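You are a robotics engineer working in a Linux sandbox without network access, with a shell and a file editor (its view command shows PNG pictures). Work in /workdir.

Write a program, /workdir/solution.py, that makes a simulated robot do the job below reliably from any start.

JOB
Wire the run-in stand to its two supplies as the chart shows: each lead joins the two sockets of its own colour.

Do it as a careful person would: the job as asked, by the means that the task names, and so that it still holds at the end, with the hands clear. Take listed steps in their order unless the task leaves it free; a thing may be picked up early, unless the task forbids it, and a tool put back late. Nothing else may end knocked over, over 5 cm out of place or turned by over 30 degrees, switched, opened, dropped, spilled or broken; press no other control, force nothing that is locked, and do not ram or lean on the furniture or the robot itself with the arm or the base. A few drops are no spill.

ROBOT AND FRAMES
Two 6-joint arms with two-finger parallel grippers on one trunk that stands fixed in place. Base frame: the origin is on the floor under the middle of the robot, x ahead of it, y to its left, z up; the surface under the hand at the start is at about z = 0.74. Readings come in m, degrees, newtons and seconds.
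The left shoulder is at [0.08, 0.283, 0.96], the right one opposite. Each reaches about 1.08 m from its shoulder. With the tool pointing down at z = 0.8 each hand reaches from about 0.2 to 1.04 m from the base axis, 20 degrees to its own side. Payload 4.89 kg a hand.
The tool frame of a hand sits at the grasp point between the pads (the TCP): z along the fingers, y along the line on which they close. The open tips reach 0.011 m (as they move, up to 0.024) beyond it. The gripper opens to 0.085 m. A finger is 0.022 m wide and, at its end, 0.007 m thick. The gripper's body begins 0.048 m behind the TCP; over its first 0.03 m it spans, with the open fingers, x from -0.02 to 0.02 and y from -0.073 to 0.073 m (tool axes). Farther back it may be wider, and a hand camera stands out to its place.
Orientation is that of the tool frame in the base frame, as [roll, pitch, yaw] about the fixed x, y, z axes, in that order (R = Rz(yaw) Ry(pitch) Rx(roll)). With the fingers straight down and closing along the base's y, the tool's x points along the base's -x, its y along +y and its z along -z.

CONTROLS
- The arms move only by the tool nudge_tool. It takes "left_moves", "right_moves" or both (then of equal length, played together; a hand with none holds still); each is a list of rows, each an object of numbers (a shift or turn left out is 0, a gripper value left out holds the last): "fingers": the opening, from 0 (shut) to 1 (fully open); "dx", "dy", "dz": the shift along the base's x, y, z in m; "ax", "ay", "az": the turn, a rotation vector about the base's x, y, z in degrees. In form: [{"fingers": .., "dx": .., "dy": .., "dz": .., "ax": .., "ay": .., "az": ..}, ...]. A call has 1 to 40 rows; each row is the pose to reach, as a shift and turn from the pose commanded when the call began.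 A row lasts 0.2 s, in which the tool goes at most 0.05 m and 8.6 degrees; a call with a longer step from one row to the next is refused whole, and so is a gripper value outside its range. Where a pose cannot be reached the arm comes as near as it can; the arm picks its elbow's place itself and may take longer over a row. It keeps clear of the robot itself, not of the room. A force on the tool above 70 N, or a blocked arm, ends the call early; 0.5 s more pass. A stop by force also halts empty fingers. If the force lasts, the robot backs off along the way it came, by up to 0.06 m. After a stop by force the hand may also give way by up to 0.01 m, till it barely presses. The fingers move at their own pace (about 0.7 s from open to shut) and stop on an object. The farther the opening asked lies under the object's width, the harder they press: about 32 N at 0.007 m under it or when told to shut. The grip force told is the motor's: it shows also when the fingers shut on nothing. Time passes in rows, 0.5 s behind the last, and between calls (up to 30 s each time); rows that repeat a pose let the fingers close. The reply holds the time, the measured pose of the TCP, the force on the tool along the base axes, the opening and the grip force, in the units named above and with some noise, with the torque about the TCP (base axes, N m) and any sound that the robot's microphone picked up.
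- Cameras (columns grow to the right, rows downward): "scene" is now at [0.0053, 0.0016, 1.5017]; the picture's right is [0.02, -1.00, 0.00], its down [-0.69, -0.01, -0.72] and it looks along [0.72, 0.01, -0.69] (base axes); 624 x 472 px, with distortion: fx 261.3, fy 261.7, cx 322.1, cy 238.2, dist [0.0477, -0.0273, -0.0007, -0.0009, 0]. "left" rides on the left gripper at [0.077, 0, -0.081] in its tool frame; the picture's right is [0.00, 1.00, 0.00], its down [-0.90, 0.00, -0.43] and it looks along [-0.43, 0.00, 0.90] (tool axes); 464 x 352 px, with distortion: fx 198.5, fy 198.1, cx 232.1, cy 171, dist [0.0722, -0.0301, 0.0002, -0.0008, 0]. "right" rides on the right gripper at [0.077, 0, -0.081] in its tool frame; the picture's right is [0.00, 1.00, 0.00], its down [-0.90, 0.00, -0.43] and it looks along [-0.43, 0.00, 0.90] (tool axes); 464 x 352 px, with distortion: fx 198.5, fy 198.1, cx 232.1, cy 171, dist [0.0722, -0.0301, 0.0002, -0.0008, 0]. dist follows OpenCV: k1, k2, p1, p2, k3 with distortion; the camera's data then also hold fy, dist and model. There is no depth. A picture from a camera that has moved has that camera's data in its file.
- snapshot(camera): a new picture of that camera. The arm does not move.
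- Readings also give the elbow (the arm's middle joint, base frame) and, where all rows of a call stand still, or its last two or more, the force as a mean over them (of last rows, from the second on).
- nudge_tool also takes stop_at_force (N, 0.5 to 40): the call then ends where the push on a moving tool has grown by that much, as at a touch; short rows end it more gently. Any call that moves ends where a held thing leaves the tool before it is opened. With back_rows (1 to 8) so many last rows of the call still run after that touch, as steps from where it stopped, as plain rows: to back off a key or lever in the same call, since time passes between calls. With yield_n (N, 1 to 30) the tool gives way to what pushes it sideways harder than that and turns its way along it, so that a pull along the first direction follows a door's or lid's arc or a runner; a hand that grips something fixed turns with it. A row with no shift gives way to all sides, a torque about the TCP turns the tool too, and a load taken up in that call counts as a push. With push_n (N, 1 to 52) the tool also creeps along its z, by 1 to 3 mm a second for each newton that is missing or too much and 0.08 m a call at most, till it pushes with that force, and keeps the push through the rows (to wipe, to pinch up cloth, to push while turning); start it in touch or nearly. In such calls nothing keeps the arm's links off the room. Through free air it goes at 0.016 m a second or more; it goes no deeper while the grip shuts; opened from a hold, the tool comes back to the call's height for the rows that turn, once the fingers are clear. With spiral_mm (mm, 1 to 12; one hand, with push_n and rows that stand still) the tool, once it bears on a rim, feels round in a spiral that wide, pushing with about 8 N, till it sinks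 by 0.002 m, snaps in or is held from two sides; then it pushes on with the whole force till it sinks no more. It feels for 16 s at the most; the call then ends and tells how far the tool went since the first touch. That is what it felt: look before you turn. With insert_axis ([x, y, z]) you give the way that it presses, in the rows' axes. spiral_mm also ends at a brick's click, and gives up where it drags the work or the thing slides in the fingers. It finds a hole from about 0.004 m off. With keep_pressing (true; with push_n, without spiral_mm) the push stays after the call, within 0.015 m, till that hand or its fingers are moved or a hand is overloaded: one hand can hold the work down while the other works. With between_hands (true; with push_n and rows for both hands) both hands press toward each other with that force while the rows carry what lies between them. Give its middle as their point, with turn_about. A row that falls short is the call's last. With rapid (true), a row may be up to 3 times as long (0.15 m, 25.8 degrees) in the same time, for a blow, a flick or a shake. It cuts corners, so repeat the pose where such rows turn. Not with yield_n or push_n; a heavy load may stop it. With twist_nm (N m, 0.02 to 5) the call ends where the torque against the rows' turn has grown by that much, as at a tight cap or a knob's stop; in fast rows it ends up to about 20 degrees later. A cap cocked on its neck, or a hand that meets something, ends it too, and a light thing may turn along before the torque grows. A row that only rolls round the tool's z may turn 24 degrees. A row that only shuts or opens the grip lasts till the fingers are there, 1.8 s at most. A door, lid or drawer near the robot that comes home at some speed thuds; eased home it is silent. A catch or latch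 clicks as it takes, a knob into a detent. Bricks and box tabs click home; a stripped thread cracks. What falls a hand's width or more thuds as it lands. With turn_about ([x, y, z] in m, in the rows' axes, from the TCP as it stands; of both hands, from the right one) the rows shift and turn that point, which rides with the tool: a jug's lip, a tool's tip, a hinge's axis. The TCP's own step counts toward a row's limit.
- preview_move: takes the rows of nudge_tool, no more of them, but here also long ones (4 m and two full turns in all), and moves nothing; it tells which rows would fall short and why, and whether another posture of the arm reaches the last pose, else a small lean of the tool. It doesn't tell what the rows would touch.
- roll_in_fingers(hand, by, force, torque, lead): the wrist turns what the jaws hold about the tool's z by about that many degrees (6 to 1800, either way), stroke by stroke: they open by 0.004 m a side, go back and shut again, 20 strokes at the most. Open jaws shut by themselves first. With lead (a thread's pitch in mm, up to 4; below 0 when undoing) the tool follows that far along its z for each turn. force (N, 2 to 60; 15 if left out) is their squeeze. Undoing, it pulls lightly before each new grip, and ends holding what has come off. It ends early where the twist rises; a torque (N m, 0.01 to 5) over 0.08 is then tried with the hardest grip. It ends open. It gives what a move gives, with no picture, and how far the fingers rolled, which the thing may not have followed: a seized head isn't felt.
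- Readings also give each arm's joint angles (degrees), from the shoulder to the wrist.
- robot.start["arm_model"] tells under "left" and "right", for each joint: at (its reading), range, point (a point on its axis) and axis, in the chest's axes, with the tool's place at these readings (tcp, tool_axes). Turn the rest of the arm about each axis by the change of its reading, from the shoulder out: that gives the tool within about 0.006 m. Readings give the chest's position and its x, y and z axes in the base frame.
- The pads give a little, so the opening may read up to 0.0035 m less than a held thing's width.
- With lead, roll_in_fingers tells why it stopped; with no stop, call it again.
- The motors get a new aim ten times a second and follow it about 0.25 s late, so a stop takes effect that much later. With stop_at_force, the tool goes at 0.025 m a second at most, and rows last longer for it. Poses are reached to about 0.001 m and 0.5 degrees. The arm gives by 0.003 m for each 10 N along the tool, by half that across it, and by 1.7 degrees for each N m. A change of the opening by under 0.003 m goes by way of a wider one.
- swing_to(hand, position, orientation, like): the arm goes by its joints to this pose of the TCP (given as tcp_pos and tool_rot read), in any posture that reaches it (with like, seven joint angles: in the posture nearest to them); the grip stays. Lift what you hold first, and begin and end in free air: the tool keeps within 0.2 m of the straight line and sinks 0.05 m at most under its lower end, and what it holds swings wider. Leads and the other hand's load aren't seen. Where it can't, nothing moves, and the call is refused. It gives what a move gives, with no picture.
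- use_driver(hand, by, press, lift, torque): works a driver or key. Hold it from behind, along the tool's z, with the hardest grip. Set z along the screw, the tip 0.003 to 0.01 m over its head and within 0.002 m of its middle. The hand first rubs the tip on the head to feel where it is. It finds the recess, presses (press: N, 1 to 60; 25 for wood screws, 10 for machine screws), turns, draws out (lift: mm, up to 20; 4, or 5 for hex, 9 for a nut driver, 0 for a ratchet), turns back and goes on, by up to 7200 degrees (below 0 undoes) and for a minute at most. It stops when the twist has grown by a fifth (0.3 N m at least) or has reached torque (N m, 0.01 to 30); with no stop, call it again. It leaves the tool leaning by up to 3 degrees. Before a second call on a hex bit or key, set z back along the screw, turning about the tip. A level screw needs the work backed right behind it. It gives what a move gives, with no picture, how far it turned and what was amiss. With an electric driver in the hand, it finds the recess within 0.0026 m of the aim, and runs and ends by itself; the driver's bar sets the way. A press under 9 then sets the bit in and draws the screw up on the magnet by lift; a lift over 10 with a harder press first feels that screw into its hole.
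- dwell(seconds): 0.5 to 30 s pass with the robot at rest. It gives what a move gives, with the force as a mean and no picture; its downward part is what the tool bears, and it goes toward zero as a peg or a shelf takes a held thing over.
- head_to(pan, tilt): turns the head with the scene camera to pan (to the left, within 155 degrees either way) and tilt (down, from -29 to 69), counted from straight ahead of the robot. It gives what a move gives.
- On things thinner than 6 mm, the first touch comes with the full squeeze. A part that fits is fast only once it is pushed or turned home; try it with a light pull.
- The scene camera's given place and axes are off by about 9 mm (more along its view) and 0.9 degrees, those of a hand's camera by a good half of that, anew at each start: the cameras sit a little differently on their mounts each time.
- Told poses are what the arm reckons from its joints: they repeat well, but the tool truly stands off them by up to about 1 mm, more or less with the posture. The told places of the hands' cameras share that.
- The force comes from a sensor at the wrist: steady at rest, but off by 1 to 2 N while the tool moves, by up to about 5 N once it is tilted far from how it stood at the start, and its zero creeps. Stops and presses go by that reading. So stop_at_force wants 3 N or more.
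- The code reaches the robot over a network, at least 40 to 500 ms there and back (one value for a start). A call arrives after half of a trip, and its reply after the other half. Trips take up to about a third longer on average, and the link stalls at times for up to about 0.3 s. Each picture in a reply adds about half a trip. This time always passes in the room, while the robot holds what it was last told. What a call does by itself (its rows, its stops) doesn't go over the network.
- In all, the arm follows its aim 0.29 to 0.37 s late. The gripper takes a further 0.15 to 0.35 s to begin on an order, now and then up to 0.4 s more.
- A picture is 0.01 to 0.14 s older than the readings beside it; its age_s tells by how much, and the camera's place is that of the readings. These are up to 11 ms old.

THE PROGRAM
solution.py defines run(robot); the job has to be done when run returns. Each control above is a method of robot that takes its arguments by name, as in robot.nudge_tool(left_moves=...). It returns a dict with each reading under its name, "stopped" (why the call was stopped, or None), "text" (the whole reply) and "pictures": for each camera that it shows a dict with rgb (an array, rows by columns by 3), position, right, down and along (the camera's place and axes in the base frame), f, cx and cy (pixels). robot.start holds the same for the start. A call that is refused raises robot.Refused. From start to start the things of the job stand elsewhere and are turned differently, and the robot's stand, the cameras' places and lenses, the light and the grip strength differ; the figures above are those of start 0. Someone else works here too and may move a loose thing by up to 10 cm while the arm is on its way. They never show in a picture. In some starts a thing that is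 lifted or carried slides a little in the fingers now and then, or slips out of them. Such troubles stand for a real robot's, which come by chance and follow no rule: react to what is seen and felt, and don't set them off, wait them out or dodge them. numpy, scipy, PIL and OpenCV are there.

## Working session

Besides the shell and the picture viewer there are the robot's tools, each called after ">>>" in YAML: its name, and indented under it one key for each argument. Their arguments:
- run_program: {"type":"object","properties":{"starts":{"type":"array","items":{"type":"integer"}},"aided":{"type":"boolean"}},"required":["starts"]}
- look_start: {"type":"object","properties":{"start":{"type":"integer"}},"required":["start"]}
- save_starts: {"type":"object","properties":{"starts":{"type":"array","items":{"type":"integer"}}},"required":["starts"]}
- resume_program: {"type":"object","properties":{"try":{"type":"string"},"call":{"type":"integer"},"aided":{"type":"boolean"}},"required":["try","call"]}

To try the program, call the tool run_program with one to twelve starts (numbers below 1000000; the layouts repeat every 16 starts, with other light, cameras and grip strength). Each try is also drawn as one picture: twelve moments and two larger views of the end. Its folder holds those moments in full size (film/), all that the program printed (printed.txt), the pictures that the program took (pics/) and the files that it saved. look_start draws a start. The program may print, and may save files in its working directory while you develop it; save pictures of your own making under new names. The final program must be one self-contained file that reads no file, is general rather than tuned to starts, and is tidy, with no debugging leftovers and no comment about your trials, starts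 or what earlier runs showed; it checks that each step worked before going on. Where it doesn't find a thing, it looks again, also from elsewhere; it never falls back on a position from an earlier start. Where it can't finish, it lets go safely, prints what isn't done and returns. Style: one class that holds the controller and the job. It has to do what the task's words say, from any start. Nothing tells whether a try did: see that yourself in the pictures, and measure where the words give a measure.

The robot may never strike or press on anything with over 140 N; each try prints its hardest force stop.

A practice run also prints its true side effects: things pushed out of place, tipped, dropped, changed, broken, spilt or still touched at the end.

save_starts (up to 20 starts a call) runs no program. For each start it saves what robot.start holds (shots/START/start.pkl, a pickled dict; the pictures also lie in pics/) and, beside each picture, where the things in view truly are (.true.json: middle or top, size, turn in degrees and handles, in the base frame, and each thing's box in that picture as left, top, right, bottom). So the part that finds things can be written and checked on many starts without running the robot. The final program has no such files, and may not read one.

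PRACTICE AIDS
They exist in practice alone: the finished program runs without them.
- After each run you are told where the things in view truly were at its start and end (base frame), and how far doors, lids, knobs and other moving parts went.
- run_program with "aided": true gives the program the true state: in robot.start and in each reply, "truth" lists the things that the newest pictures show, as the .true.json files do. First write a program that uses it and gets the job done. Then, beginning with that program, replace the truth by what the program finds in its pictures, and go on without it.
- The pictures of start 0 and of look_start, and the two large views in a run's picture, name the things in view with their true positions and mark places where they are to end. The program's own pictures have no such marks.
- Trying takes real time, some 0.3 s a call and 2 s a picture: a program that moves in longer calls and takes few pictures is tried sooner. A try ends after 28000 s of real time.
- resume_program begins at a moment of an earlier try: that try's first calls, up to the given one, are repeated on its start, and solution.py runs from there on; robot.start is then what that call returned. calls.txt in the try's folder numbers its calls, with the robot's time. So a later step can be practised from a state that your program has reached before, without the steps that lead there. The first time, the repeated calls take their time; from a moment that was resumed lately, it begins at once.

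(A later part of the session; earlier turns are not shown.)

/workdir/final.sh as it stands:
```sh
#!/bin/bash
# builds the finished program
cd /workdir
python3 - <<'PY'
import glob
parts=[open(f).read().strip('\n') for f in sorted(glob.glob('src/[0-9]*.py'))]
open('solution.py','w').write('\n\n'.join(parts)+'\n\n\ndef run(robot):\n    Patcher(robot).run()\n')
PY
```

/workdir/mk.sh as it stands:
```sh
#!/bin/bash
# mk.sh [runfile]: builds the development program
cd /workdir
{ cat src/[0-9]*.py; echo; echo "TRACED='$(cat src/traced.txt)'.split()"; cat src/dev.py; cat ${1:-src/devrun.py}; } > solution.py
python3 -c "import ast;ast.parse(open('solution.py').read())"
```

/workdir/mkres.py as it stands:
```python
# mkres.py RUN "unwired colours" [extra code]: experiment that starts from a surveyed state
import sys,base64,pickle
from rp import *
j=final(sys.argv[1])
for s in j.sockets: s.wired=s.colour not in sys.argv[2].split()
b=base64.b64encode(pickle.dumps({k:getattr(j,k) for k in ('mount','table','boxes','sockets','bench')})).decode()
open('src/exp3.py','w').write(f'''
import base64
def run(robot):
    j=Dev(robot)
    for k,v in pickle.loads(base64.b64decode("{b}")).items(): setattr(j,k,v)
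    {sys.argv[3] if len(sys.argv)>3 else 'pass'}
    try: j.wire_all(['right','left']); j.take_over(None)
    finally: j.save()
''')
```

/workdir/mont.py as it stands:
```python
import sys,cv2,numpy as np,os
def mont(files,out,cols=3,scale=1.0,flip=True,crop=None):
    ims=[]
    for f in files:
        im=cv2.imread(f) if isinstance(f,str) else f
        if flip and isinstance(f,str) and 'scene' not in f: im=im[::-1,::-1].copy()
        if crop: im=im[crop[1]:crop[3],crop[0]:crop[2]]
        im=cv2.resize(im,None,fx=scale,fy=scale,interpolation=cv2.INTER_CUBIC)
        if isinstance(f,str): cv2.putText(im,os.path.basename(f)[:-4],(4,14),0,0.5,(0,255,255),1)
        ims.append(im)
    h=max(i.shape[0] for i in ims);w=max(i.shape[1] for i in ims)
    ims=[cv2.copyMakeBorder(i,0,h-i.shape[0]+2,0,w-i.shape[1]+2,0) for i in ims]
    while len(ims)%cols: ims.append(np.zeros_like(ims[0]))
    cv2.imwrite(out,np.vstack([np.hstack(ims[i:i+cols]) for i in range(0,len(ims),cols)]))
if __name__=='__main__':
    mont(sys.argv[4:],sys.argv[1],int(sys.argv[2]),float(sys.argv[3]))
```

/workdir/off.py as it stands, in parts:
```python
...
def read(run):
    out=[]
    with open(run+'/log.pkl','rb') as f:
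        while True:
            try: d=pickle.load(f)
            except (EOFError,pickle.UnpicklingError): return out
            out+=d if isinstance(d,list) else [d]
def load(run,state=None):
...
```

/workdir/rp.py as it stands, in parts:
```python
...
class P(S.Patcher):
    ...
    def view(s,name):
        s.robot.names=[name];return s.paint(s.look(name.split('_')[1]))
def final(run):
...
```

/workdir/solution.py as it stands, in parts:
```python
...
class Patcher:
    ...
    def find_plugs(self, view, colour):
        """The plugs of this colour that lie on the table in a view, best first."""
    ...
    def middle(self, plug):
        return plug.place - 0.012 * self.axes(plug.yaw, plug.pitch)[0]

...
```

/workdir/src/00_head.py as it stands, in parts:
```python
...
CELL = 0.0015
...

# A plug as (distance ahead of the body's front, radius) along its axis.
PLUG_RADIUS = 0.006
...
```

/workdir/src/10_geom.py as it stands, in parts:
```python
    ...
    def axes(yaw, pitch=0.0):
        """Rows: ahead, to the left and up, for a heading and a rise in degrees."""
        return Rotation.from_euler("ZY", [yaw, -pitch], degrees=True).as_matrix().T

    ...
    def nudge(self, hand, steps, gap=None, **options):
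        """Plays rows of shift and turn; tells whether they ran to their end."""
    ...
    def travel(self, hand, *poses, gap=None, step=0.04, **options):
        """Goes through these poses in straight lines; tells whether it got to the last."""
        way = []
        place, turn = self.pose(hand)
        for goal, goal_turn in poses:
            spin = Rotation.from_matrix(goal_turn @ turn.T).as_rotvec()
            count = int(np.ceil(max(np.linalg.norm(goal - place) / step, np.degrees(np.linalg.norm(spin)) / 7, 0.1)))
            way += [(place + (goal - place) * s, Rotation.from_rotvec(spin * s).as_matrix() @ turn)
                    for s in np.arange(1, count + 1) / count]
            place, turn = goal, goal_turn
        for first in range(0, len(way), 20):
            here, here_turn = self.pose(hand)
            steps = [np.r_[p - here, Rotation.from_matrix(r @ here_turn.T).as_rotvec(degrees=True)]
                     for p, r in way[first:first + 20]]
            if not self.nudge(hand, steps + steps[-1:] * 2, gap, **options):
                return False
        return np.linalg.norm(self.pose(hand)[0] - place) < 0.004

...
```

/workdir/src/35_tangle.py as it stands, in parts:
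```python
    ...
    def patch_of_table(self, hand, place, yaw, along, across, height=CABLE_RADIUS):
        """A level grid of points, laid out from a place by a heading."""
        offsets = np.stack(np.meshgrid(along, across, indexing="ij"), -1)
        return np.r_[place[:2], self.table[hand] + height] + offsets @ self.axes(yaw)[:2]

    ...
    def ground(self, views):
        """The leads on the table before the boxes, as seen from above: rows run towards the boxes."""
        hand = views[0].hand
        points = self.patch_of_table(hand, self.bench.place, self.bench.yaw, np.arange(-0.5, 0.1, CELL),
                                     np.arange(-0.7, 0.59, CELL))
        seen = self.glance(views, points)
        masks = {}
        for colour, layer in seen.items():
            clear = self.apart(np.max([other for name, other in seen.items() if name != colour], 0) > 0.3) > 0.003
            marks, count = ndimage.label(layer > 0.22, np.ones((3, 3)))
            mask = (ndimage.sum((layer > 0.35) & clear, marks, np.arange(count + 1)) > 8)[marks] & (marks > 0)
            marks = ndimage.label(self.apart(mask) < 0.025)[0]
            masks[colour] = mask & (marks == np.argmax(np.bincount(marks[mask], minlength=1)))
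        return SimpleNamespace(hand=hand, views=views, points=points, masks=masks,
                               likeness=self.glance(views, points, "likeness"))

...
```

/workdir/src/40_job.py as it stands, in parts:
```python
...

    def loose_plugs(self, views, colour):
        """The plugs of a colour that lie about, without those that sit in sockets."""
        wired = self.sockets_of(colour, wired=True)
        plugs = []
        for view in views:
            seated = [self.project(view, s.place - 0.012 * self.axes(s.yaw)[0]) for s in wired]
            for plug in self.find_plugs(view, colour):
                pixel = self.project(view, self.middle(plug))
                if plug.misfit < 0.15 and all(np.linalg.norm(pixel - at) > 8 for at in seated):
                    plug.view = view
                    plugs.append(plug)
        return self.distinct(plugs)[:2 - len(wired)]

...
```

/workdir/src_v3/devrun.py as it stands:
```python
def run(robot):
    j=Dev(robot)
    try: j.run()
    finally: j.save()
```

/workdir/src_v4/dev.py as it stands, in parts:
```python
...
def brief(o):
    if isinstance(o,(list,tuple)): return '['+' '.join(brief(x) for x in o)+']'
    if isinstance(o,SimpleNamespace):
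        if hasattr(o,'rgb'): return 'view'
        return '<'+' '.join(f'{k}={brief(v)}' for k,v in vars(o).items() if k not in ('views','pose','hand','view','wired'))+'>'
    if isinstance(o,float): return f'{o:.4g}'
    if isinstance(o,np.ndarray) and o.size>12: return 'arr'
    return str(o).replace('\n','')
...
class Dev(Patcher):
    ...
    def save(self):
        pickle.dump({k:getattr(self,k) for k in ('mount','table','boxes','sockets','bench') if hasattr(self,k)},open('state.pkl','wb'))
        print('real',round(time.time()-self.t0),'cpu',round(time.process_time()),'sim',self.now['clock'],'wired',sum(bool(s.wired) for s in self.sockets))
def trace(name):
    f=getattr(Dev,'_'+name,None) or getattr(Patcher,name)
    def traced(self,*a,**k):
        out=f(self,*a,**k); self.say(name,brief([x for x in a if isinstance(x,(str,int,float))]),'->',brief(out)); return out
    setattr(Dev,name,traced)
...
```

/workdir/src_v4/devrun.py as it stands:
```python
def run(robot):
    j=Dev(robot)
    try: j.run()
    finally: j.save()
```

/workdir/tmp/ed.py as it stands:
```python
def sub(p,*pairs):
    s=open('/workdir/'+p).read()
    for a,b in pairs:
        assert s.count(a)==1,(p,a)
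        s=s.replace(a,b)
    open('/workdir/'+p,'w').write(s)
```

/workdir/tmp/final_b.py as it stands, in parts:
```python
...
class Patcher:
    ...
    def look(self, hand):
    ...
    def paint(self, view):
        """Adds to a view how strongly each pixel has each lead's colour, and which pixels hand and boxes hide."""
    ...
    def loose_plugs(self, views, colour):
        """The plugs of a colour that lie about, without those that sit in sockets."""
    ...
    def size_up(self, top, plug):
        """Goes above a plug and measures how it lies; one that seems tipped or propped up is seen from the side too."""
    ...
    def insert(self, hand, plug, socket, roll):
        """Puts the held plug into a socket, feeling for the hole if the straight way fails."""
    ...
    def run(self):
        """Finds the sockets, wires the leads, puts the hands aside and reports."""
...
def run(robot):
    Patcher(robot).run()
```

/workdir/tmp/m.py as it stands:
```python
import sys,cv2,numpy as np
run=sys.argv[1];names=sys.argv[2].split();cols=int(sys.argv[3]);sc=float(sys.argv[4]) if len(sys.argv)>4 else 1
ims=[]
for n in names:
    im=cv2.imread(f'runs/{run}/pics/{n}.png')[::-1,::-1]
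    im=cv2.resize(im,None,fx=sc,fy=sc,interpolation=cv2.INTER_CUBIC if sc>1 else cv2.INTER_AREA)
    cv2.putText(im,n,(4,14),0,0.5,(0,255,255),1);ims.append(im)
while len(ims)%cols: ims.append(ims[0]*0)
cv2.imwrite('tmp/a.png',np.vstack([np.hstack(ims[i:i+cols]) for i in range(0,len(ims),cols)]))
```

View /workdir/tmp/a.png

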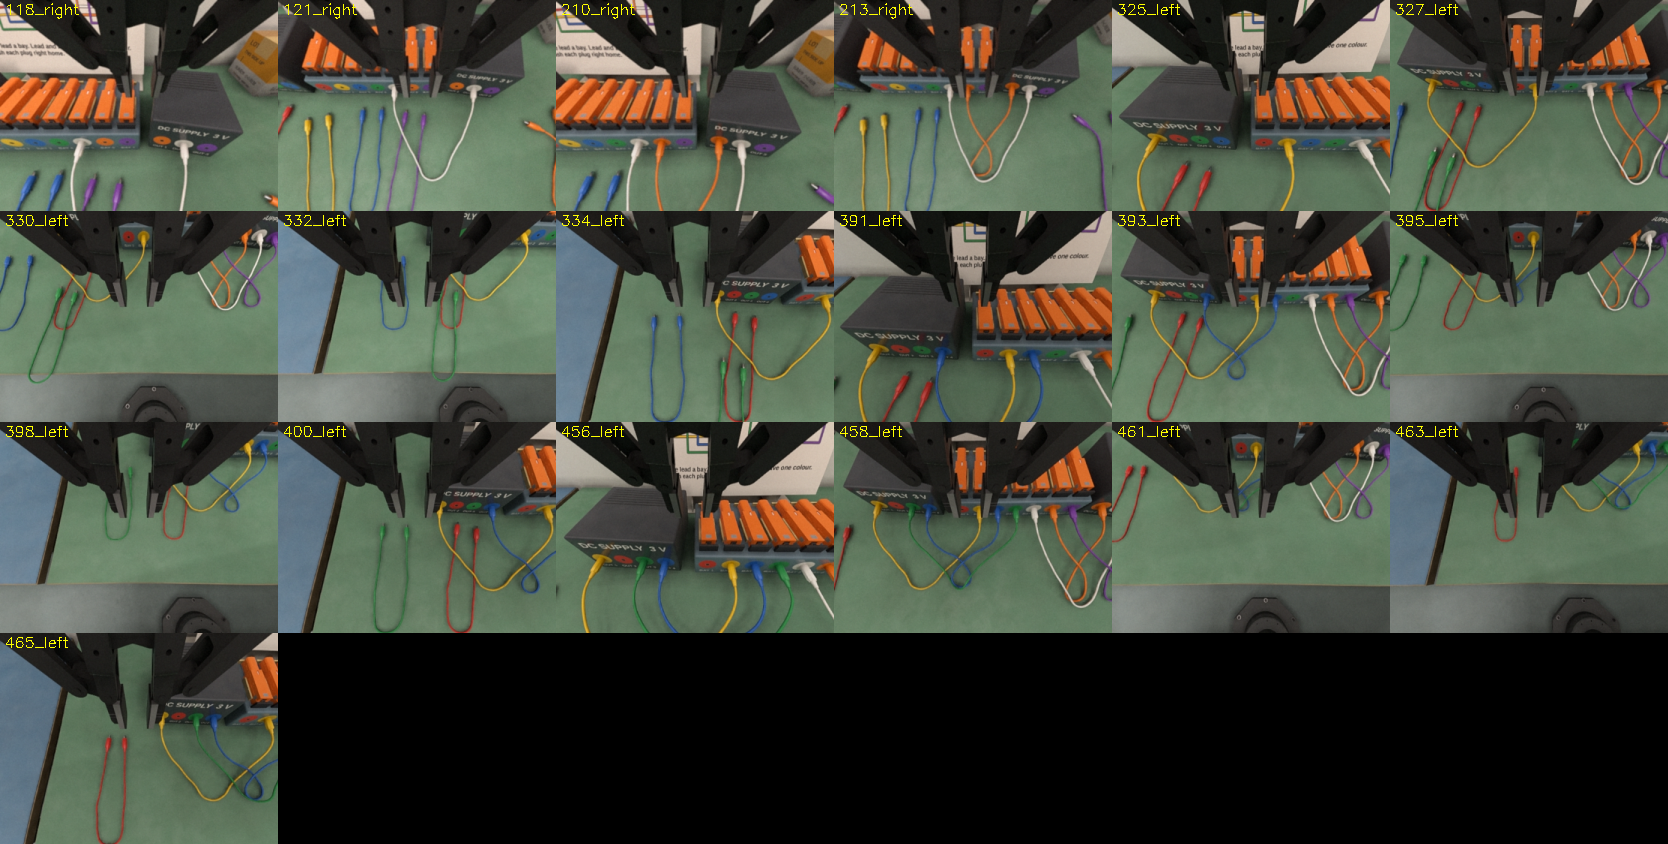

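```bash
cd /workdir; python3 - <<'E'
import glob,json,os
P=[f for f in sorted(glob.glob('runs/020_start6008/pics/*.json')) if '/000_' not in f]
L=[l.split() for l in open('/workdir/runs/020_start6008/calls.txt')]
t=0;run=[];i=0;out=[]
for l in L:
    d=float(l[1])-t;t=float(l[1])
    if l[3]=='snapshot':
        j=json.load(open(P[i]));n=os.path.basename(P[i])[:5];i+=1
        out.append(f"{l[0]}/{n}:{len(run)}({j['position'][0]:.2f},{j['position'][1]:.2f},{j['position'][2]:.2f})");run=[]
    else: run.append(round(d,1))
print(' '.join(out))
E
```

```text
3/004_l:2(0.44,0.12,0.94) 5/006_l:1(0.55,0.21,0.99) 7/009_l:1(0.53,0.01,0.94) 9/011_l:1(0.55,-0.02,0.99) 11/014_l:1(0.60,0.03,1.05) 13/016_l:1(0.53,0.18,0.94) 15/019_l:1(0.48,0.15,0.89) 18/023_r:2(0.44,-0.12,0.94) 20/025_r:1(0.55,0.04,0.99) 22/028_r:1(0.53,-0.16,0.94) 24/030_r:1(0.55,-0.19,0.99) 26/033_r:1(0.60,-0.14,1.05) 28/035_r:1(0.53,0.01,0.94) 30/038_r:1(0.48,-0.02,0.89) 32/040_r:1(0.66,-0.15,0.99) 34/043_r:1(0.62,-0.10,1.04) 36/045_r:1(0.43,-0.10,1.04) 38/048_r:1(0.43,-0.38,1.04) 40/050_r:1(0.62,-0.38,1.04) 42/053_r:1(0.64,-0.22,0.98) 44/055_r:1(0.56,-0.26,0.90) 49/062_r:4(0.60,-0.21,0.90) 51/064_r:1(0.63,-0.21,0.87) 56/071_r:4(0.62,-0.18,0.98) 58/073_r:1(0.53,-0.20,0.90) 63/080_r:4(0.60,-0.04,0.90) 65/082_r:1(0.63,-0.04,0.87) 70/088_r:4(0.66,-0.15,0.99) 72/091_r:1(0.62,-0.10,1.04) 74/094_r:1(0.43,-0.10,1.04) 76/096_r:1(0.43,-0.38,1.04) 78/098_r:1(0.62,-0.38,1.04) 80/102_r:1(0.53,-0.38,0.91) 93/118_r:12(0.66,-0.15,0.99) 95/121_r:1(0.62,-0.10,1.04) 97/123_r:1(0.43,-0.10,1.04) 99/125_r:1(0.43,-0.38,1.04) 101/127_r:1(0.62,-0.38,1.04) 103/130_r:1(0.67,-0.38,0.98) 105/132_r:1(0.62,-0.46,0.90) 107/135_r:1(0.53,-0.30,0.98) 113/142_r:5(0.60,-0.20,0.89) 115/144_r:1(0.63,-0.20,0.86) 120/150_r:4(0.70,-0.44,0.98) 125/156_r:4(0.66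,-0.15,0.99) 127/159_r:1(0.62,-0.10,1.04) 129/161_r:1(0.43,-0.10,1.04) 131/163_r:1(0.43,-0.38,1.04) 133/165_r:1(0.62,-0.38,1.04) 135/168_r:1(0.70,-0.42,0.98) 137/170_r:1(0.62,-0.38,0.90) 143/177_r:5(0.60,-0.08,0.90) 145/179_r:1(0.63,-0.08,0.87) 150/184_r:4(0.66,-0.15,0.99) 152/187_r:1(0.62,-0.10,1.04) 154/189_r:1(0.43,-0.10,1.04) 156/191_r:1(0.43,-0.38,1.04) 158/193_r:1(0.62,-0.38,1.04) 160/196_r:1(0.47,0.02,0.91) 173/210_r:12(0.66,-0.15,0.99) 175/213_r:1(0.62,-0.10,1.04) 177/215_r:1(0.43,-0.10,1.04) 179/217_r:1(0.43,-0.38,1.04) 181/219_r:1(0.62,-0.38,1.04) 183/221_r:1(0.68,-0.36,0.98) 185/223_r:1(0.61,-0.43,0.90) 187/226_r:1(0.57,-0.25,0.98) 193/232_r:5(0.59,-0.25,0.90) 195/234_r:1(0.62,-0.25,0.87) 200/240_r:4(0.69,-0.44,0.98) 202/242_r:1(0.59,-0.43,0.90) 208/248_r:5(0.60,-0.13,0.90) 210/251_r:1(0.63,-0.13,0.87) 215/256_r:4(0.66,-0.15,0.99) 218/260_l:2(0.66,0.15,0.99) 220/262_l:1(0.62,0.10,1.04) 222/264_l:1(0.43,0.10,1.04) 224/266_l:1(0.43,0.38,1.04) 226/268_l:1(0.62,0.38,1.04) 228/270_l:1(0.68,0.12,0.98) 230/273_l:1(0.59,0.10,0.90) 235/278_l:4(0.60,0.09,0.90) 237/280_l:1(0.63,0.08,0.87) 242/285_l:4(0.67,0.17,0.98) 244/288_l:1(0.57,0.15,0.90) 249/293_l:4(0.61,0.34,0.90) 251/295_l:1(0.64,0.33,0.87) 256/300_l:4(0.66,0.15,0.99) 258/303_l:1(0.62,0.10,1.04) 260/305_l:1(0.43,0.10,1.04) 262/307_l:1(0.43,0.38,1.04) 264/309_l:1(0.62,0.38,1.04) 266/311_l:1(0.48,0.10,0.91) 279/325_l:12(0.66,0.15,0.99) 281/327_l:1(0.62,0.10,1.04) 283/330_l:1(0.43,0.10,1.04) 285/332_l:1(0.43,0.38,1.04) 287/334_l:1(0.62,0.38,1.04) 289/336_l:1(0.71,0.42,0.98) 291/338_l:1(0.61,0.41,0.90) 296/343_l:4(0.60,0.22,0.90) 298/345_l:1(0.63,0.21,0.87) 303/351_l:4(0.70,0.48,0.98) 305/353_l:1(0.63,0.42,0.90) 311/359_l:5(0.60,0.04,0.90) 313/361_l:1(0.63,0.04,0.87) 318/367_l:4(0.66,0.15,0.99) 320/369_l:1(0.62,0.10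,1.04) 322/371_l:1(0.43,0.10,1.04) 324/373_l:1(0.43,0.38,1.04) 326/375_l:1(0.62,0.38,1.04) 328/377_l:1(0.37,0.25,0.91) 341/391_l:12(0.66,0.15,0.99) 343/393_l:1(0.62,0.10,1.04) 345/395_l:1(0.43,0.10,1.04) 347/398_l:1(0.43,0.38,1.04) 349/400_l:1(0.62,0.38,1.04) 351/402_l:1(0.71,0.41,0.98) 353/404_l:1(0.61,0.40,0.90) 358/409_l:4(0.61,0.25,0.90) 360/411_l:1(0.64,0.25,0.87) 365/416_l:4(0.71,0.47,0.98) 367/418_l:1(0.62,0.44,0.90) 373/425_l:5(0.60,-0.00,0.90) 375/427_l:1(0.63,0.00,0.87) 380/432_l:4(0.66,0.15,0.99) 382/434_l:1(0.62,0.10,1.04) 384/436_l:1(0.43,0.10,1.04) 386/438_l:1(0.43,0.38,1.04) 388/440_l:1(0.61,0.38,1.04) 390/443_l:1(0.49,0.22,0.91) 403/456_l:12(0.66,0.15,0.99) 405/458_l:1(0.62,0.10,1.04) 407/461_l:1(0.43,0.10,1.04) 409/463_l:1(0.42,0.38,1.04) 411/465_l:1(0.62,0.38,1.04) 413/467_l:1(0.71,0.42,0.98) 415/469_l:1(0.61,0.41,0.90) 420/474_l:4(0.61,0.29,0.90) 422/476_l:1(0.64,0.29,0.87) 427/481_l:4(0.71,0.46,0.98) 429/483_l:1(0.61,0.45,0.90) 435/490_l:5(0.60,0.13,0.90) 437/492_l:1(0.63,0.13,0.87) 442/497_l:4(0.66,0.15,0.99) 445/500_r:2(0.66,-0.15,0.99)
```

```bash
cd /workdir; python3 mkres.py 020_start6008 "orange purple red green blue yellow"; python3 - <<'E'
s=open('/workdir/src/exp3.py').read()
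s=s[:s.index("    pass\n")]+'''    top=j.paint(j.look('right'))
    plugs=j.loose_plugs([top],'orange'); print(brief(plugs))
    plug=min(plugs,key=lambda p:p.place[1])
    try: print(brief(j.size_up(top,plug)))
    except Exception as e: print('EXC',e)
    print(j.now['text']); j.save()
'''
open('/workdir/src/exp3.py','w').write(s)
E
./mk.sh src/exp3.py
```

```text
(no output)
```

>>> resume_program:
  try: "020_start6008"
  call: 120

```text
start 6008: the program ran to its end; ended at 266 s after 3 calls; force stops 0; side effects: bench carton is still touched; picture: runs/021_start6008/film.png
truly, at the start (base frame, m): green lead middle [0.471, 0.31, 0.743]; green plug middle [0.598, 0.315, 0.746], turned -98.0 degrees; green plug middle [0.585, 0.272, 0.746], turned -100.0 degrees; red lead middle [0.589, 0.277, 0.742]; red plug middle [0.714, 0.276, 0.746], turned -102.0 degrees; red plug middle [0.703, 0.229, 0.746], turned -101.0 degrees; yellow lead middle [0.556, 0.117, 0.742]; yellow plug middle [0.668, 0.17, 0.746], turned -76.0 degrees; yellow plug middle [0.68, 0.124, 0.746], turned -76.0 degrees; blue lead middle [0.572, 0.018, 0.742]; blue plug middle [0.694, 0.043, 0.746], turned -89.0 degrees; blue plug middle [0.695, -0.005, 0.746], turned -89.0 degrees; purple lead middle [0.563, -0.07, 0.742]; purple plug middle [0.687, -0.065, 0.746], turned -99.0 degrees; purple plug middle [0.68, -0.113, 0.746], turned -99.0 degrees; white lead middle [0.521, -0.248, 0.742]
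truly, at the end (base frame, m): green lead middle [0.471, 0.31, 0.743]; green plug middle [0.598, 0.315, 0.746], turned -98.0 degrees; green plug middle [0.585, 0.272, 0.746], turned -100.0 degrees; red lead middle [0.589, 0.277, 0.742]; red plug middle [0.714, 0.276, 0.746], turned -102.0 degrees; red plug middle [0.703, 0.229, 0.746], turned -101.0 degrees; yellow lead middle [0.556, 0.117, 0.742]; yellow plug middle [0.668, 0.17, 0.746], turned -76.0 degrees; yellow plug middle [0.68, 0.124, 0.746], turned -76.0 degrees; blue lead middle [0.572, 0.018, 0.742]; blue plug middle [0.694, 0.043, 0.746], turned -89.0 degrees; blue plug middle [0.695, -0.005, 0.746], turned -89.0 degrees; purple lead middle [0.563, -0.07, 0.742]; purple plug middle [0.687, -0.065, 0.746], turned -99.0 degrees; purple plug middle [0.68, -0.113, 0.746], turned -99.0 degrees; white lead middle [0.628, -0.132, 0.761]
[<colour=orange place=[ 0.9936 -0.7372  0.7463] yaw=125.8 pitch=-0.09196 misfit=0.02458 seen=0.6393> <colour=orange place=[ 0.7116 -0.4318  0.7463] yaw=-30.82 pitch=-0.04843 misfit=0.05032 seen=0.9231>]
EXC row 1 steps farther than a row can; nothing moved
clock: 265.9
left_tcp_pos: [0.4997, 0.4498, 1.1002]
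left_tool_rot: [-179.9, 0.2, -179.8]
left_contact_force: [0.1, 0.2, 0.0]
left_wrist_torque: [-0.02, -0.01, -0.01]
left_finger_gap: 0.085
left_gripper_force: 0.0
left_joint angles: [-21.6, -9.6, 0.0, 105.0, 95.6, 89.9, -21.4]
left_elbow: [-0.0031, 0.3871, 1.3789]
right_tcp_pos: [0.9182, -0.6403, 0.8896]
right_tool_rot: [175.6, 4.2, -98.9]
right_contact_force: [-2.0, 3.2, 4.8]
right_wrist_torque: [0.06, -0.12, 0.07]
right_finger_gap: 0.0211
right_gripper_force: 0.1
right_joint angles: [-23.9, 76.3, 0.0, 2.1, 73.1, 87.1, -105.3]
right_elbow: [0.4399, -0.581, 1.061]
right hand out of reach, approached as far as the arm can: row 14 (row 14: joint 3 at its end (1 is at the shoulder); short by 0.017 m and 5.0 degrees)
right joints allow a turn about the tool's z of: [280.0, -70.0]
chest position: [0.0001, 0.0, 0.9602]
chest axes: [[1.0, 0.0, 0.0], [0.0, 1.0, -0.0001], [0.0, 0.0001, 1.0]]
head pan, tilt: [-4.3, 49.8]
real 6 cpu 1 sim 265.9 wired 2
```

```bash
cd /workdir; ./final.sh; python3 tmp/m.py 020_start6008 "150_right 168_right" 2 1.6; python3 - <<'E'
import re,glob,pickle,numpy as np
from types import SimpleNamespace
rows=[]
for f in sorted(glob.glob('runs/01[0-9]_*/trace.txt')):
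    try: st=pickle.load(open(f.replace('trace.txt','state.pkl'),'rb'))
    except Exception: continue
    b=st['boxes'].get('stand')
    if b is None: continue
    for l in open(f):
        if l.startswith(('rate','size_up')):
            for m in re.finditer(r'<colour=(\w+) place=\[\s*(\S+)\s+(\S+)\s+(\S+)\s*\] yaw=(\S+) pitch=\S+ misfit=(\S+) seen=([\d.]+)',l):
                p=np.array([float(m[2]),float(m[3])])-b.place[:2]
                rows.append((f[5:-10],l.split()[0],m[1],round(p[0],3),round(p[1],3),m[6],m[7]))
A=np.array([r[3:5] for r in rows]);print(len(A),A.min(0),A.max(0))
for r in sorted(set(rows)):
    if r[3]>0.0 or abs(r[4])>0.56 or r[3]<-0.33: print(*r)
E
```

```text
4504 [-0.322 -0.616] [0.25  0.557]
013_start1000 rate orange 0.04 -0.398 0.02101 1
013_start1000 rate orange 0.04 -0.398 0.02342 1
014_start2008 rate orange 0.04 -0.399 0.02796 1
014_start2008 rate orange 0.04 -0.398 0.02299 1
014_start2012 rate orange 0.21 -0.578 0.03852 0.7345
014_start2012 rate orange 0.21 -0.577 0.02548 0.5825
014_start2012 rate orange 0.21 -0.577 0.03329 0.67
014_start2012 rate orange 0.211 -0.579 0.03472 0.6635
014_start2012 rate orange 0.211 -0.579 0.04636 0.7
014_start2012 rate orange 0.213 -0.612 0.02037 0.7524
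014_start2012 rate orange 0.213 -0.612 0.04153 0.85
014_start2012 rate orange 0.213 -0.612 0.0529 0.7619
014_start2012 rate orange 0.213 -0.611 0.03261 0.8137
014_start2012 rate orange 0.214 -0.616 0.06109 0.7941
014_start2012 rate orange 0.214 -0.614 0.02971 0.7714
014_start2012 rate white 0.25 -0.191 0.1268 0.9836
015_start2033 rate purple -0.044 -0.562 0.0116 1
015_start2033 rate white -0.036 -0.566 0.03275 1
015_start2033 size_up purple -0.048 -0.568 0.02668 1
015_start2033 size_up white -0.041 -0.571 0.04511 1
```

View /workdir/tmp/a.png

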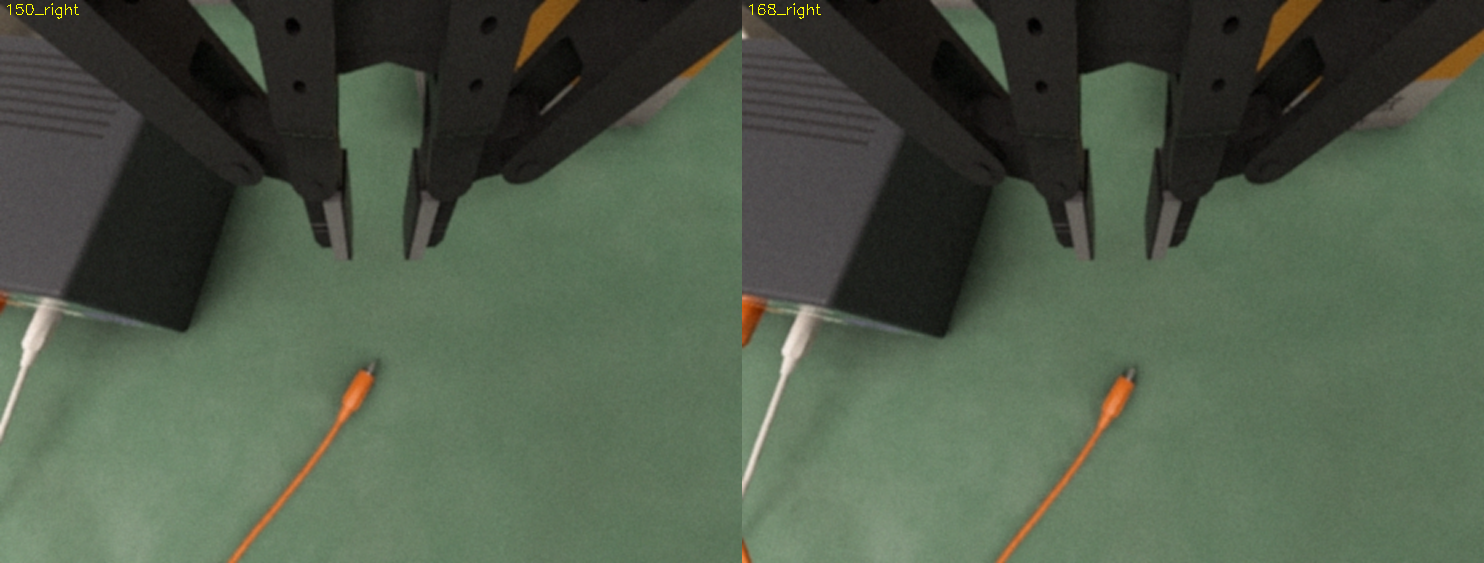

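```bash
cd /workdir; ls shots | tr '\n' ' '; python3 - <<'E'
import glob,json,numpy as np,collections
D=collections.defaultdict(dict)
for d in sorted(glob.glob('shots/*')):
    T={}
    for f in glob.glob(d+'/pics/*.true.json')+glob.glob(d+'/*.true.json'):
        t=json.load(open(f))
        t=t if isinstance(t,list) else t.get('things',t)
        for o in t: T[o['name']]=o
    st=[o for n,o in T.items() if 'stand' in n]
    for n,o in T.items():
        if 'lead' in n or 'plug' in n: continue
        D[n][d]=o
for n,v in D.items(): print(n,len(v),json.dumps(list(v.values())[0])[:200])
E
```

```text
0 1 10 11 12 13 14 15 16 17 18 19 2 20 21 22 23 24 25 26 27 28 29 3 30 31 32 33 34 35 4 5 6 7 8 9 
```

```bash
cd /workdir; cat shots/8/pics/*scene*.true.json | head -c 600; echo; python3 - <<'E'
import sys,cv2,numpy as np,json
sys.path.insert(0,'tmp')
from mont import mont
ims=[]
for k in range(16):
    im=cv2.imread(f'shots/{k}/pics/000_scene.png')[140:350,60:620].copy();cv2.putText(im,str(k),(4,14),0,0.5,(0,0,255),2);ims.append(im)
mont(ims,'tmp/a.png',3,1.0)
E
```

```text
{"time_s": 0.0, "things": [{"name": "green lead", "centre": [0.471, 0.31, 0.743], "corners": [[0.577, 0.317, 0.746], [0.388, 0.339, 0.742], [0.384, 0.306, 0.741], [0.565, 0.275, 0.746]], "top_z": 0.746, "box": [191, 244, 219, 300]}, {"name": "green plug", "centre": [0.598, 0.315, 0.746], "size": [0.012, 0.012, 0.046], "yaw": -98.0, "tilt": 90, "foot_top_z": [0.74, 0.752], "box": [206, 234, 211, 245]}, {"name": "green plug", "centre": [0.585, 0.272, 0.746], "size": [0.012, 0.012, 0.046], "yaw": -100.0, "tilt": 90, "foot_top_z": [0.74, 0.752], "box": [218, 235, 224, 246]}, {"name": "red lead", "
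```

View /workdir/tmp/a.png

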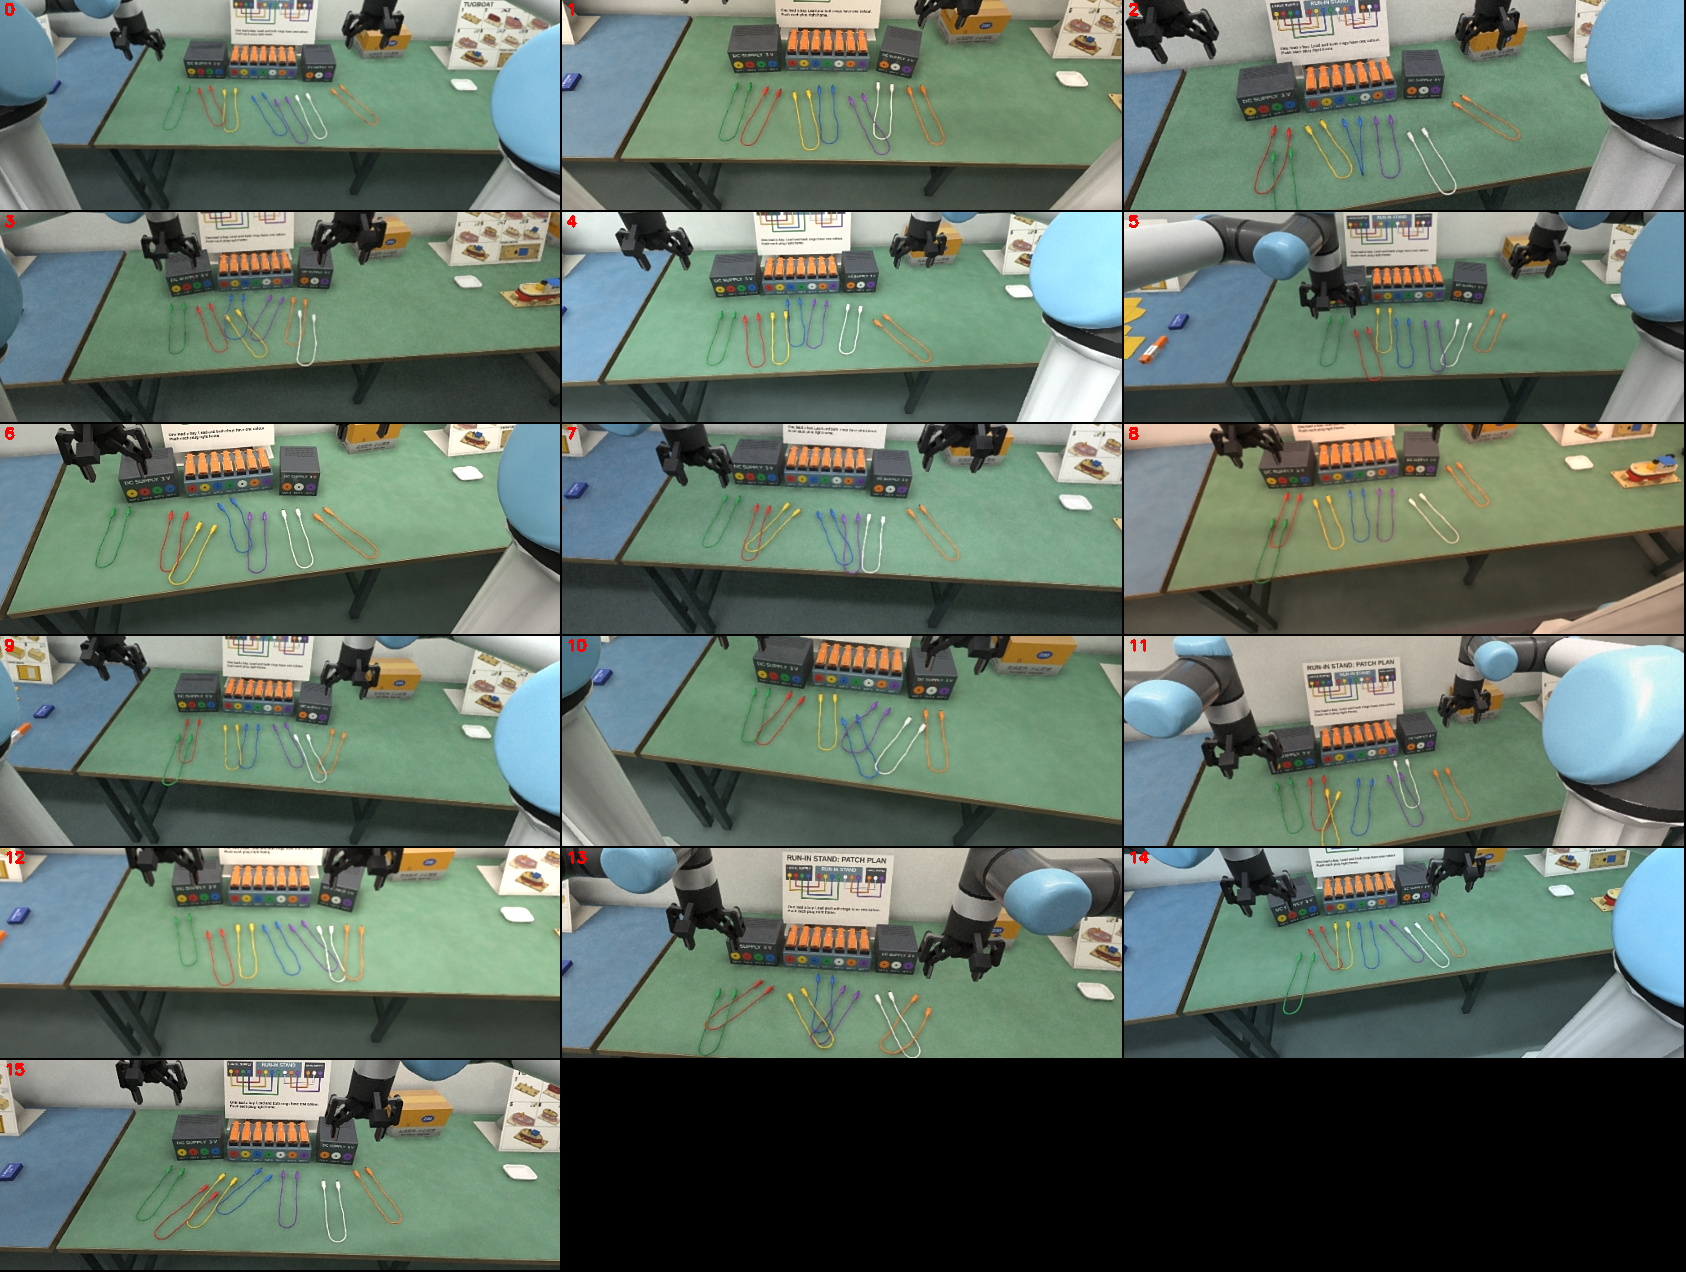

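```bash
cd /workdir/tmp; python3 - <<'E'
from ed import sub
sub('src/00_head.py',
("""# A plug as (distance""","""# The part of the table that is searched for leads (m): ahead of the stand's face, and to the left of its middle.
AREA = np.array([(-0.5, 0.1), (-0.7, 0.59)])

# A plug as (distance"""))
sub('src/35_tangle.py',
("""        points = self.patch_of_table(hand, self.bench.place, self.bench.yaw, np.arange(-0.5, 0.1, CELL),
                                     np.arange(-0.7, 0.59, CELL))
""","""        points = self.patch_of_table(hand, self.bench.place, self.bench.yaw, *(np.arange(*span, CELL) for span in AREA))
"""))
sub('src/40_job.py',
("""    def loose_plugs(self, views, colour):
        \"\"\"The plugs of a colour that lie about, without those that sit in sockets.\"\"\"
""","""    def in_area(self, place):
        offset = self.axes(self.bench.yaw)[:2] @ (place - self.bench.place)
        return np.all((AREA[:, 0] < offset) & (offset < AREA[:, 1]))

    def loose_plugs(self, views, colour):
        \"\"\"The plugs of a colour that lie in the work area, without those that sit in sockets.\"\"\"
"""),
("""                if plug.misfit < 0.15 and all(np.linalg.norm(pixel - at) > 8 for at in seated):
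""","""                loose = all(np.linalg.norm(pixel - at) > 8 for at in seated)
                if loose and plug.misfit < 0.15 and self.in_area(plug.place):
"""))
sub('src/10_geom.py',
("""            if not self.nudge(hand, steps + steps[-1:] * 2, gap, **options):
""","""            behind = np.linalg.norm(steps[0][:3]) > 0.049 or np.linalg.norm(steps[0][3:]) > 8.5
            if behind or not self.nudge(hand, steps + steps[-1:] * 2, gap, **options):
"""))
E
cd ..; cat > tmp/t2.py <<'E'
import sys;sys.path.insert(0,'/workdir')
from rp import *
j=final('020_start6008')
for s in j.sockets: s.wired=s.colour=='white' or (s.colour=='orange' and s.box=='right')
v=j.view('150_right')
print([(p.place,round(p.misfit/p.seen,3)) for p in j.find_plugs(v,'orange')])
print([p.place for p in j.loose_plugs([v],'orange')])
E
python3 tmp/t2.py; ./mk.sh; python3 mock.py 016_start3020 260 2>&1 | tail -2; ./final.sh; awk 'length>120' solution.py
```

```text
[(array([ 0.9938, -0.7372,  0.7463]), np.float64(0.037)), (array([ 0.7116, -0.4315,  0.7463]), np.float64(0.044))]
[array([ 0.7116, -0.4315,  0.7463])]
real 39 cpu 40 sim 259 wired 5
mock ended
```

```bash
cd /workdir; cat > seq.py <<'E'
# seq.py PREFIX : rounds of final runs as counts of moves between pictures
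import glob,json,os,sys,collections
for run in sorted(r for r in os.listdir('runs') if r.startswith(sys.argv[1])):
    P=[f for f in sorted(glob.glob(f'runs/{run}/pics/*.json')) if '/000_' not in f]
    L=[l.split() for l in open(f'runs/{run}/calls.txt')]
    n=0;i=0;seq=[]
    for l in L:
        if l[3]=='snapshot':
            j=json.load(open(P[i]));seq.append((int(l[0]),os.path.basename(P[i])[:5],n,j));i+=1;n=0
        else: n+=1
    rounds=[]
    for c,name,n,j in seq:
        ins=abs(j['along'][2]+0.76)<0.01 and abs(j['position'][2]-0.99)<0.005 and abs(j['along'][1])<0.03
        if ins:
            if rounds: rounds[-1].append(n)
            rounds.append([name])
        elif rounds: rounds[-1].append(n)
    out=[]
    for r in rounds:
        s=''.join('.' if k<=2 else ('L' if k>=10 else ('m' if k in(4,5) else str(k))) for k in r[1:])
        s={'......m.m..m.m':'W','.....L':'L','.':'-','':'','.....':'wait'}.get(s,r[0]+':'+s)
        out.append(s)
    print(run[9:],*out)
E
python3 seq.py 017; python3 seq.py 020
```

```text
4000 038_r:......m.m.m.m L 115_r:......m.m.m.m L 187_r:......m.m.m.m - 233_l:......m.m.m.m W L 344_l:......m.m.m.m L 409_l:......m.m.m.m - 
4001 040_r:......m.m.m.m L 117_r:......m.m.m.m L 190_r:.......m.m.m.m - 239_l:......m.m.m.m L 306_l:......m.m.m.m L 372_l:......m.m.m.m L 438_l:......m.m..6.m - 
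4002 040_r:......m.m.m.m L 118_r:......m.m.m.m L 190_r:......m.m.m.m - 236_l:......m.m.m.m 277_l:......m.m.m.m L 342_l:......m.m.m.m L 408_l:......m.m.m.m - 
4003 043_r:......m.m.m.m L 120_r:......m.m..6.m wait 181_l:......m.m.m.m L 249_l:......m.m.m.m L 316_l:......m.m.m.m L 382_l:......m.m.m.m - L 452_r:......m.m.m.m - 
4004 042_r:......7 067_r:......m.m.m.m L 143_r:......m.m.m.m L 213_r:......m.m.m.m - 258_l:......m.m.m.m L 325_l:......m.m.m.m L 391_l:......m.m.m.m L 456_l:......m.m.m.m - 
4005 041_r:......m.m.m.m L 120_r:......m.m.m.m L 192_r:......m.m.m.m - 238_l:......m.m.m.m 280_l:......m.m.m.m L 345_l:......m.m.m.m L 411_l:......m.m.m.m - 
4006 044_r:......m.m.m.m L 121_r:......m.m.m.m wait 178_l:......m.m.m.m 221_l:...... 234_l:.....7 L 281_l:......m.m.m.m 322_l:.....7 L 366_l:......m.m.m.m L 432_l:......m.m.m.m - L 500_r:......m.m.m.m - 
4007 040_r:......m.m.m.m L 118_r:...... L 159_r:.........m.m.m.m L 235_r:......m.m.m.m - 280_l:......m.m.m.m 322_l:......m.m.m.m L 387_l:......m.m.m.m L 452_l:......m.m.m.m - 
4008 040_r:.......m.m.m.m L 121_r:......m.m.m.m L 192_r:......m.m.m.m - 238_l:......m.m.m.m 279_l:......m.m.m.m L 345_l:......m.m.m.m L 410_l:......m.m.m.m - 
4013 L 073_r:......m.m.m.m L 148_r:......m.m.m.m wait 204_l:......m.m.m.m L 271_l:......m.m.m.m L 338_l:......m.m.m.m wait L 417_r:......m.m. 444_r:....9 463_r:........L 494_r:......m.m..6.m - wait 551_l:.....7 wait 580_l:........ wait wait wait 627_l:........ wait wait wait 675_l:........ wait wait wait 722_l:........ wait wait wait 769_l:........ wait wait wait 817_l:........ - 
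4014 039_r:......m.m.m.m L 116_r:......m.m.m.m L 188_r:......m.m.m.m - 234_l:......m.m.m.m L 300_l:......m.m.m.m L 366_l:......m.m.m.m L 431_l:......m.m.m.m - 
4015 045_r:......m.m.m.m L 122_r:......m.m.m.m L 194_r:......m.m.m.m - 241_l:......m.m.m.m L 308_l:......m.m.m.m L 374_l:......m.m.m.m L 439_l:......m.m.m.m - 
6000 040_r:......m.m.m.m L 118_r:......m.m.m.m L 189_r:......m.m.m.m - 236_l:......m.m.m.m 278_l:......m.m.m.m 318_l:.....7 L 362_l:......m.m.m.m L 428_l:......m.m.m.m - 
6005 043_r:......m.m.m.m L 121_r:......m.m.m.m L 192_r:......m.m.m.m - 239_l:......m.m.m.m 281_l:......m.m.m.m L 346_l:......m.m.m.m L 412_l:......m.m.m.m - 
6006 041_r:......m.m.m.m L 118_r:......m.m.m.m wait 175_l:......m.m.m.m 218_l:.....7 238_l:...... L L 303_l:.........m.m..6.m 354_l:.....7 L 399_l:......m.m.m.m L 464_l:......m.m.m.m - L 532_r:......m.m.m.m - 
6007 039_r:......m.m.m.m L 117_r:......m.m.m.m L 188_r:......m.m.m.m - 235_l:......m.m.m.m 277_l:......m.m.m.m L 342_l:......m.m.m.m L 408_l:......m.m.m.m - 
6008 040_r:......m.m.m.m L 118_r:.......m.mm 156_r:......m.m L 210_r:.......m.m.m.m - 260_l:......m.m.m.m L 325_l:......m.m.m.m L 391_l:......m.m.m.m L 456_l:......m.m.m.m - 
6009 045_r:......m.m.m.m 093_r:......m.m.m.m L 167_r:......m.m.m.m - 214_l:......m.m.m.m 256_l:......m.m.m.m L 322_l:......m.m.m.m L 388_l:......m.m.m.m - 
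6010 040_r:......m.m.m.m L 119_r:......m.m.m.m wait 176_l:......m.m.m.m 219_l:......m.m.m.m L 285_l:......m.m.m.m wait L 364_r:......m.m.m.m - 408_l:......m.m.m.m - 
6011 040_r:......m.m.m.m L 117_r:......m.m.m.m L 188_r:......m.m.m.m - 235_l:......m.m.m.m L 302_l:......m.m.m.m W L 411_l:......m.m.m.m - 
6012 040_r:......m.m.m.m 089_r:.......m.m.m.m L 164_r:......m.m.m.m - 211_l:......m.m.m.m 254_l:......m.m.m.m 295_l:......m.m.m.m L 360_l:......m.m.m.m - 
6013 L 071_r:......m.m.m.m L 146_r:......m.m.m.m wait L 228_l:......m.m. 256_l:......m.m 283_l:......m.m. 311_l:...... 324_l:....9 343_l:........L 374_l:......m.m.m.m wait L 452_r:......m.m.m.m - L 520_l:......m.m.m.m L 586_l:......m.m.m.m - 
6014 043_r:......m.m.m.m L 120_r:......m.m.m.m L 191_r:......m.m.m.m - 237_l:......m.m.m.m L 305_l:......m.m.m.m L 371_l:......m.m.m.m L 436_l:......m.m.m.m - 
6015 040_r:......m.m.m.m L 118_r:......m.m.m.m L 189_r:......m.m.m.m - 235_l:......m.m.m.m L 303_l:......m.m.m.m L 369_l:......m.m.m.m L 434_l:......m.m.m.m - 
```

```bash
cd /workdir; python3 - <<'E'
import glob,os,cv2,numpy as np,sys,json
sys.path.insert(0,'tmp')
from mont import mont
ims=[]
for run,k in (('017_start4006',234),('017_start4006',322),('020_start6000',318),('020_start6006',218),('020_start6006',354)):
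    P=[f for f in sorted(glob.glob(f'runs/{run}/pics/*.png')) if int(os.path.basename(f)[:3])>=k]
    for f in (P[1],P[5],P[11]):
        im=cv2.imread(f)[::-1,::-1][40:330].copy();cv2.putText(im,run[9:]+' '+os.path.basename(f),(4,14),0,0.5,(0,255,255),1);ims.append(im)
mont(ims,'tmp/a.png',3,1.0)
E
grep -h -B8 "grip_cable .* -> False" runs/01[469]_*/trace.txt | grep -E "grip_cable" | cut -c1-150 | tail -40
```

```text
  #3137 pic 914 grip_cable
  #3138 grip_cable r 6988.1 [0.7038, -0.2112, 0.7715] [179.8, 0.1, -140.2] F [-1.  -0.2  1.2] gap 0.0159
  #3139 grip_cable r 6989.6 [0.705, -0.2113, 0.7683] [179.8, 0.2, -140.2] F [-0.4 -1.3  2.9] gap 0.0159 stopped in row 4 (right hand): the force on th
  #3140 grip_cable r 6991.0 [0.7049, -0.2112, 0.7686] [-179.8, -0.1, -140.2] F [-0.4 -0.8  2.9] gap 0.0159
  #3141 grip_cable r 6993.1 [0.7047, -0.2112, 0.7688] [-179.8, -0.1, -140.2] F [-0.4 -0.1  1.4] gap 0.0
grip_cable [right orange 40] -> False
  #3242 pic 948 grip_cable
  #3243 grip_cable r 7205.2 [0.725, -0.2386, 0.7714] [-180.0, 0.2, -99.9] F [-1.4  0.4  1.5] gap 0.0159
  #3244 grip_cable r 7206.6 [0.7252, -0.2385, 0.7679] [-180.0, 0.2, -99.9] F [-1.7 -0.7  2.9] gap 0.0159 stopped in row 4 (right hand): the force on t
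  #3245 grip_cable r 7208.0 [0.7252, -0.2385, 0.7679] [-180.0, 0.2, -99.9] F [-1.7 -1.5  2. ] gap 0.0159
  #3246 grip_cable r 7209.9 [0.7252, -0.2385, 0.768] [-180.0, 0.2, -99.9] F [-1.4 -0.9  1.2] gap 0.0
grip_cable [right orange 80] -> False
  #444 pic 145 grip_cable
  #445 grip_cable l 884.3 [0.639, -0.1945, 0.7709] [179.9, 0.0, 90.1] F [-0.3  0.   0.3] gap 0.016
  #446 grip_cable l 885.8 [0.6388, -0.1944, 0.7679] [179.9, 0.1, 90.1] F [-0.4  0.3  1.4] gap 0.016 stopped in row 5 (left hand): the force on the too
  #447 grip_cable l 887.1 [0.6387, -0.1944, 0.768] [179.9, 0.1, 90.1] F [-0.4  0.2  1.2] gap 0.016
  #448 grip_cable l 888.9 [0.6387, -0.1944, 0.768] [179.9, 0.1, 90.1] F [-0.6  0.3 -0.1] gap 0.0
grip_cable [left blue -90] -> False
grip_cable [left blue -90] -> False
  #537 pic 177 grip_cable
grip_cable [left blue -30] -> False
grip_cable [left blue -50] -> False
grip_cable [left blue -90] -> False
grip_cable [left blue -80] -> False
  #741 pic 275 grip_cable
grip_cable [left blue -40] -> False
  #477 pic 156 grip_cable
grip_cable [left blue 10] -> False
  #507 pic 171 grip_cable
grip_cable [left blue 10] -> False
  #357 pic 123 grip_cable
  #358 grip_cable l 853.4 [0.596, -0.0527, 0.7711] [179.9, -0.1, -99.9] F [ 0.  -0.2  0.1] gap 0.0161
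  #359 grip_cable l 855.3 [0.5962, -0.0526, 0.7673] [179.9, -0.1, -99.9] F [-0.5  0.3  1.8] gap 0.0161 stopped in row 5 (left hand): the force on the 
  #360 grip_cable l 856.9 [0.5962, -0.0526, 0.7674] [179.9, -0.1, -99.9] F [-0.5  0.1  1.7] gap 0.0161
  #361 grip_cable l 859.0 [0.5962, -0.0527, 0.7674] [179.9, -0.1, -99.9] F [-0.1 -0.3  0.3] gap 0.001
grip_cable [left blue 80] -> False
  #355 pic 120 grip_cable
grip_cable [right purple -70] -> False
  #448 pic 152 grip_cable
grip_cable [right purple -40] -> False
```

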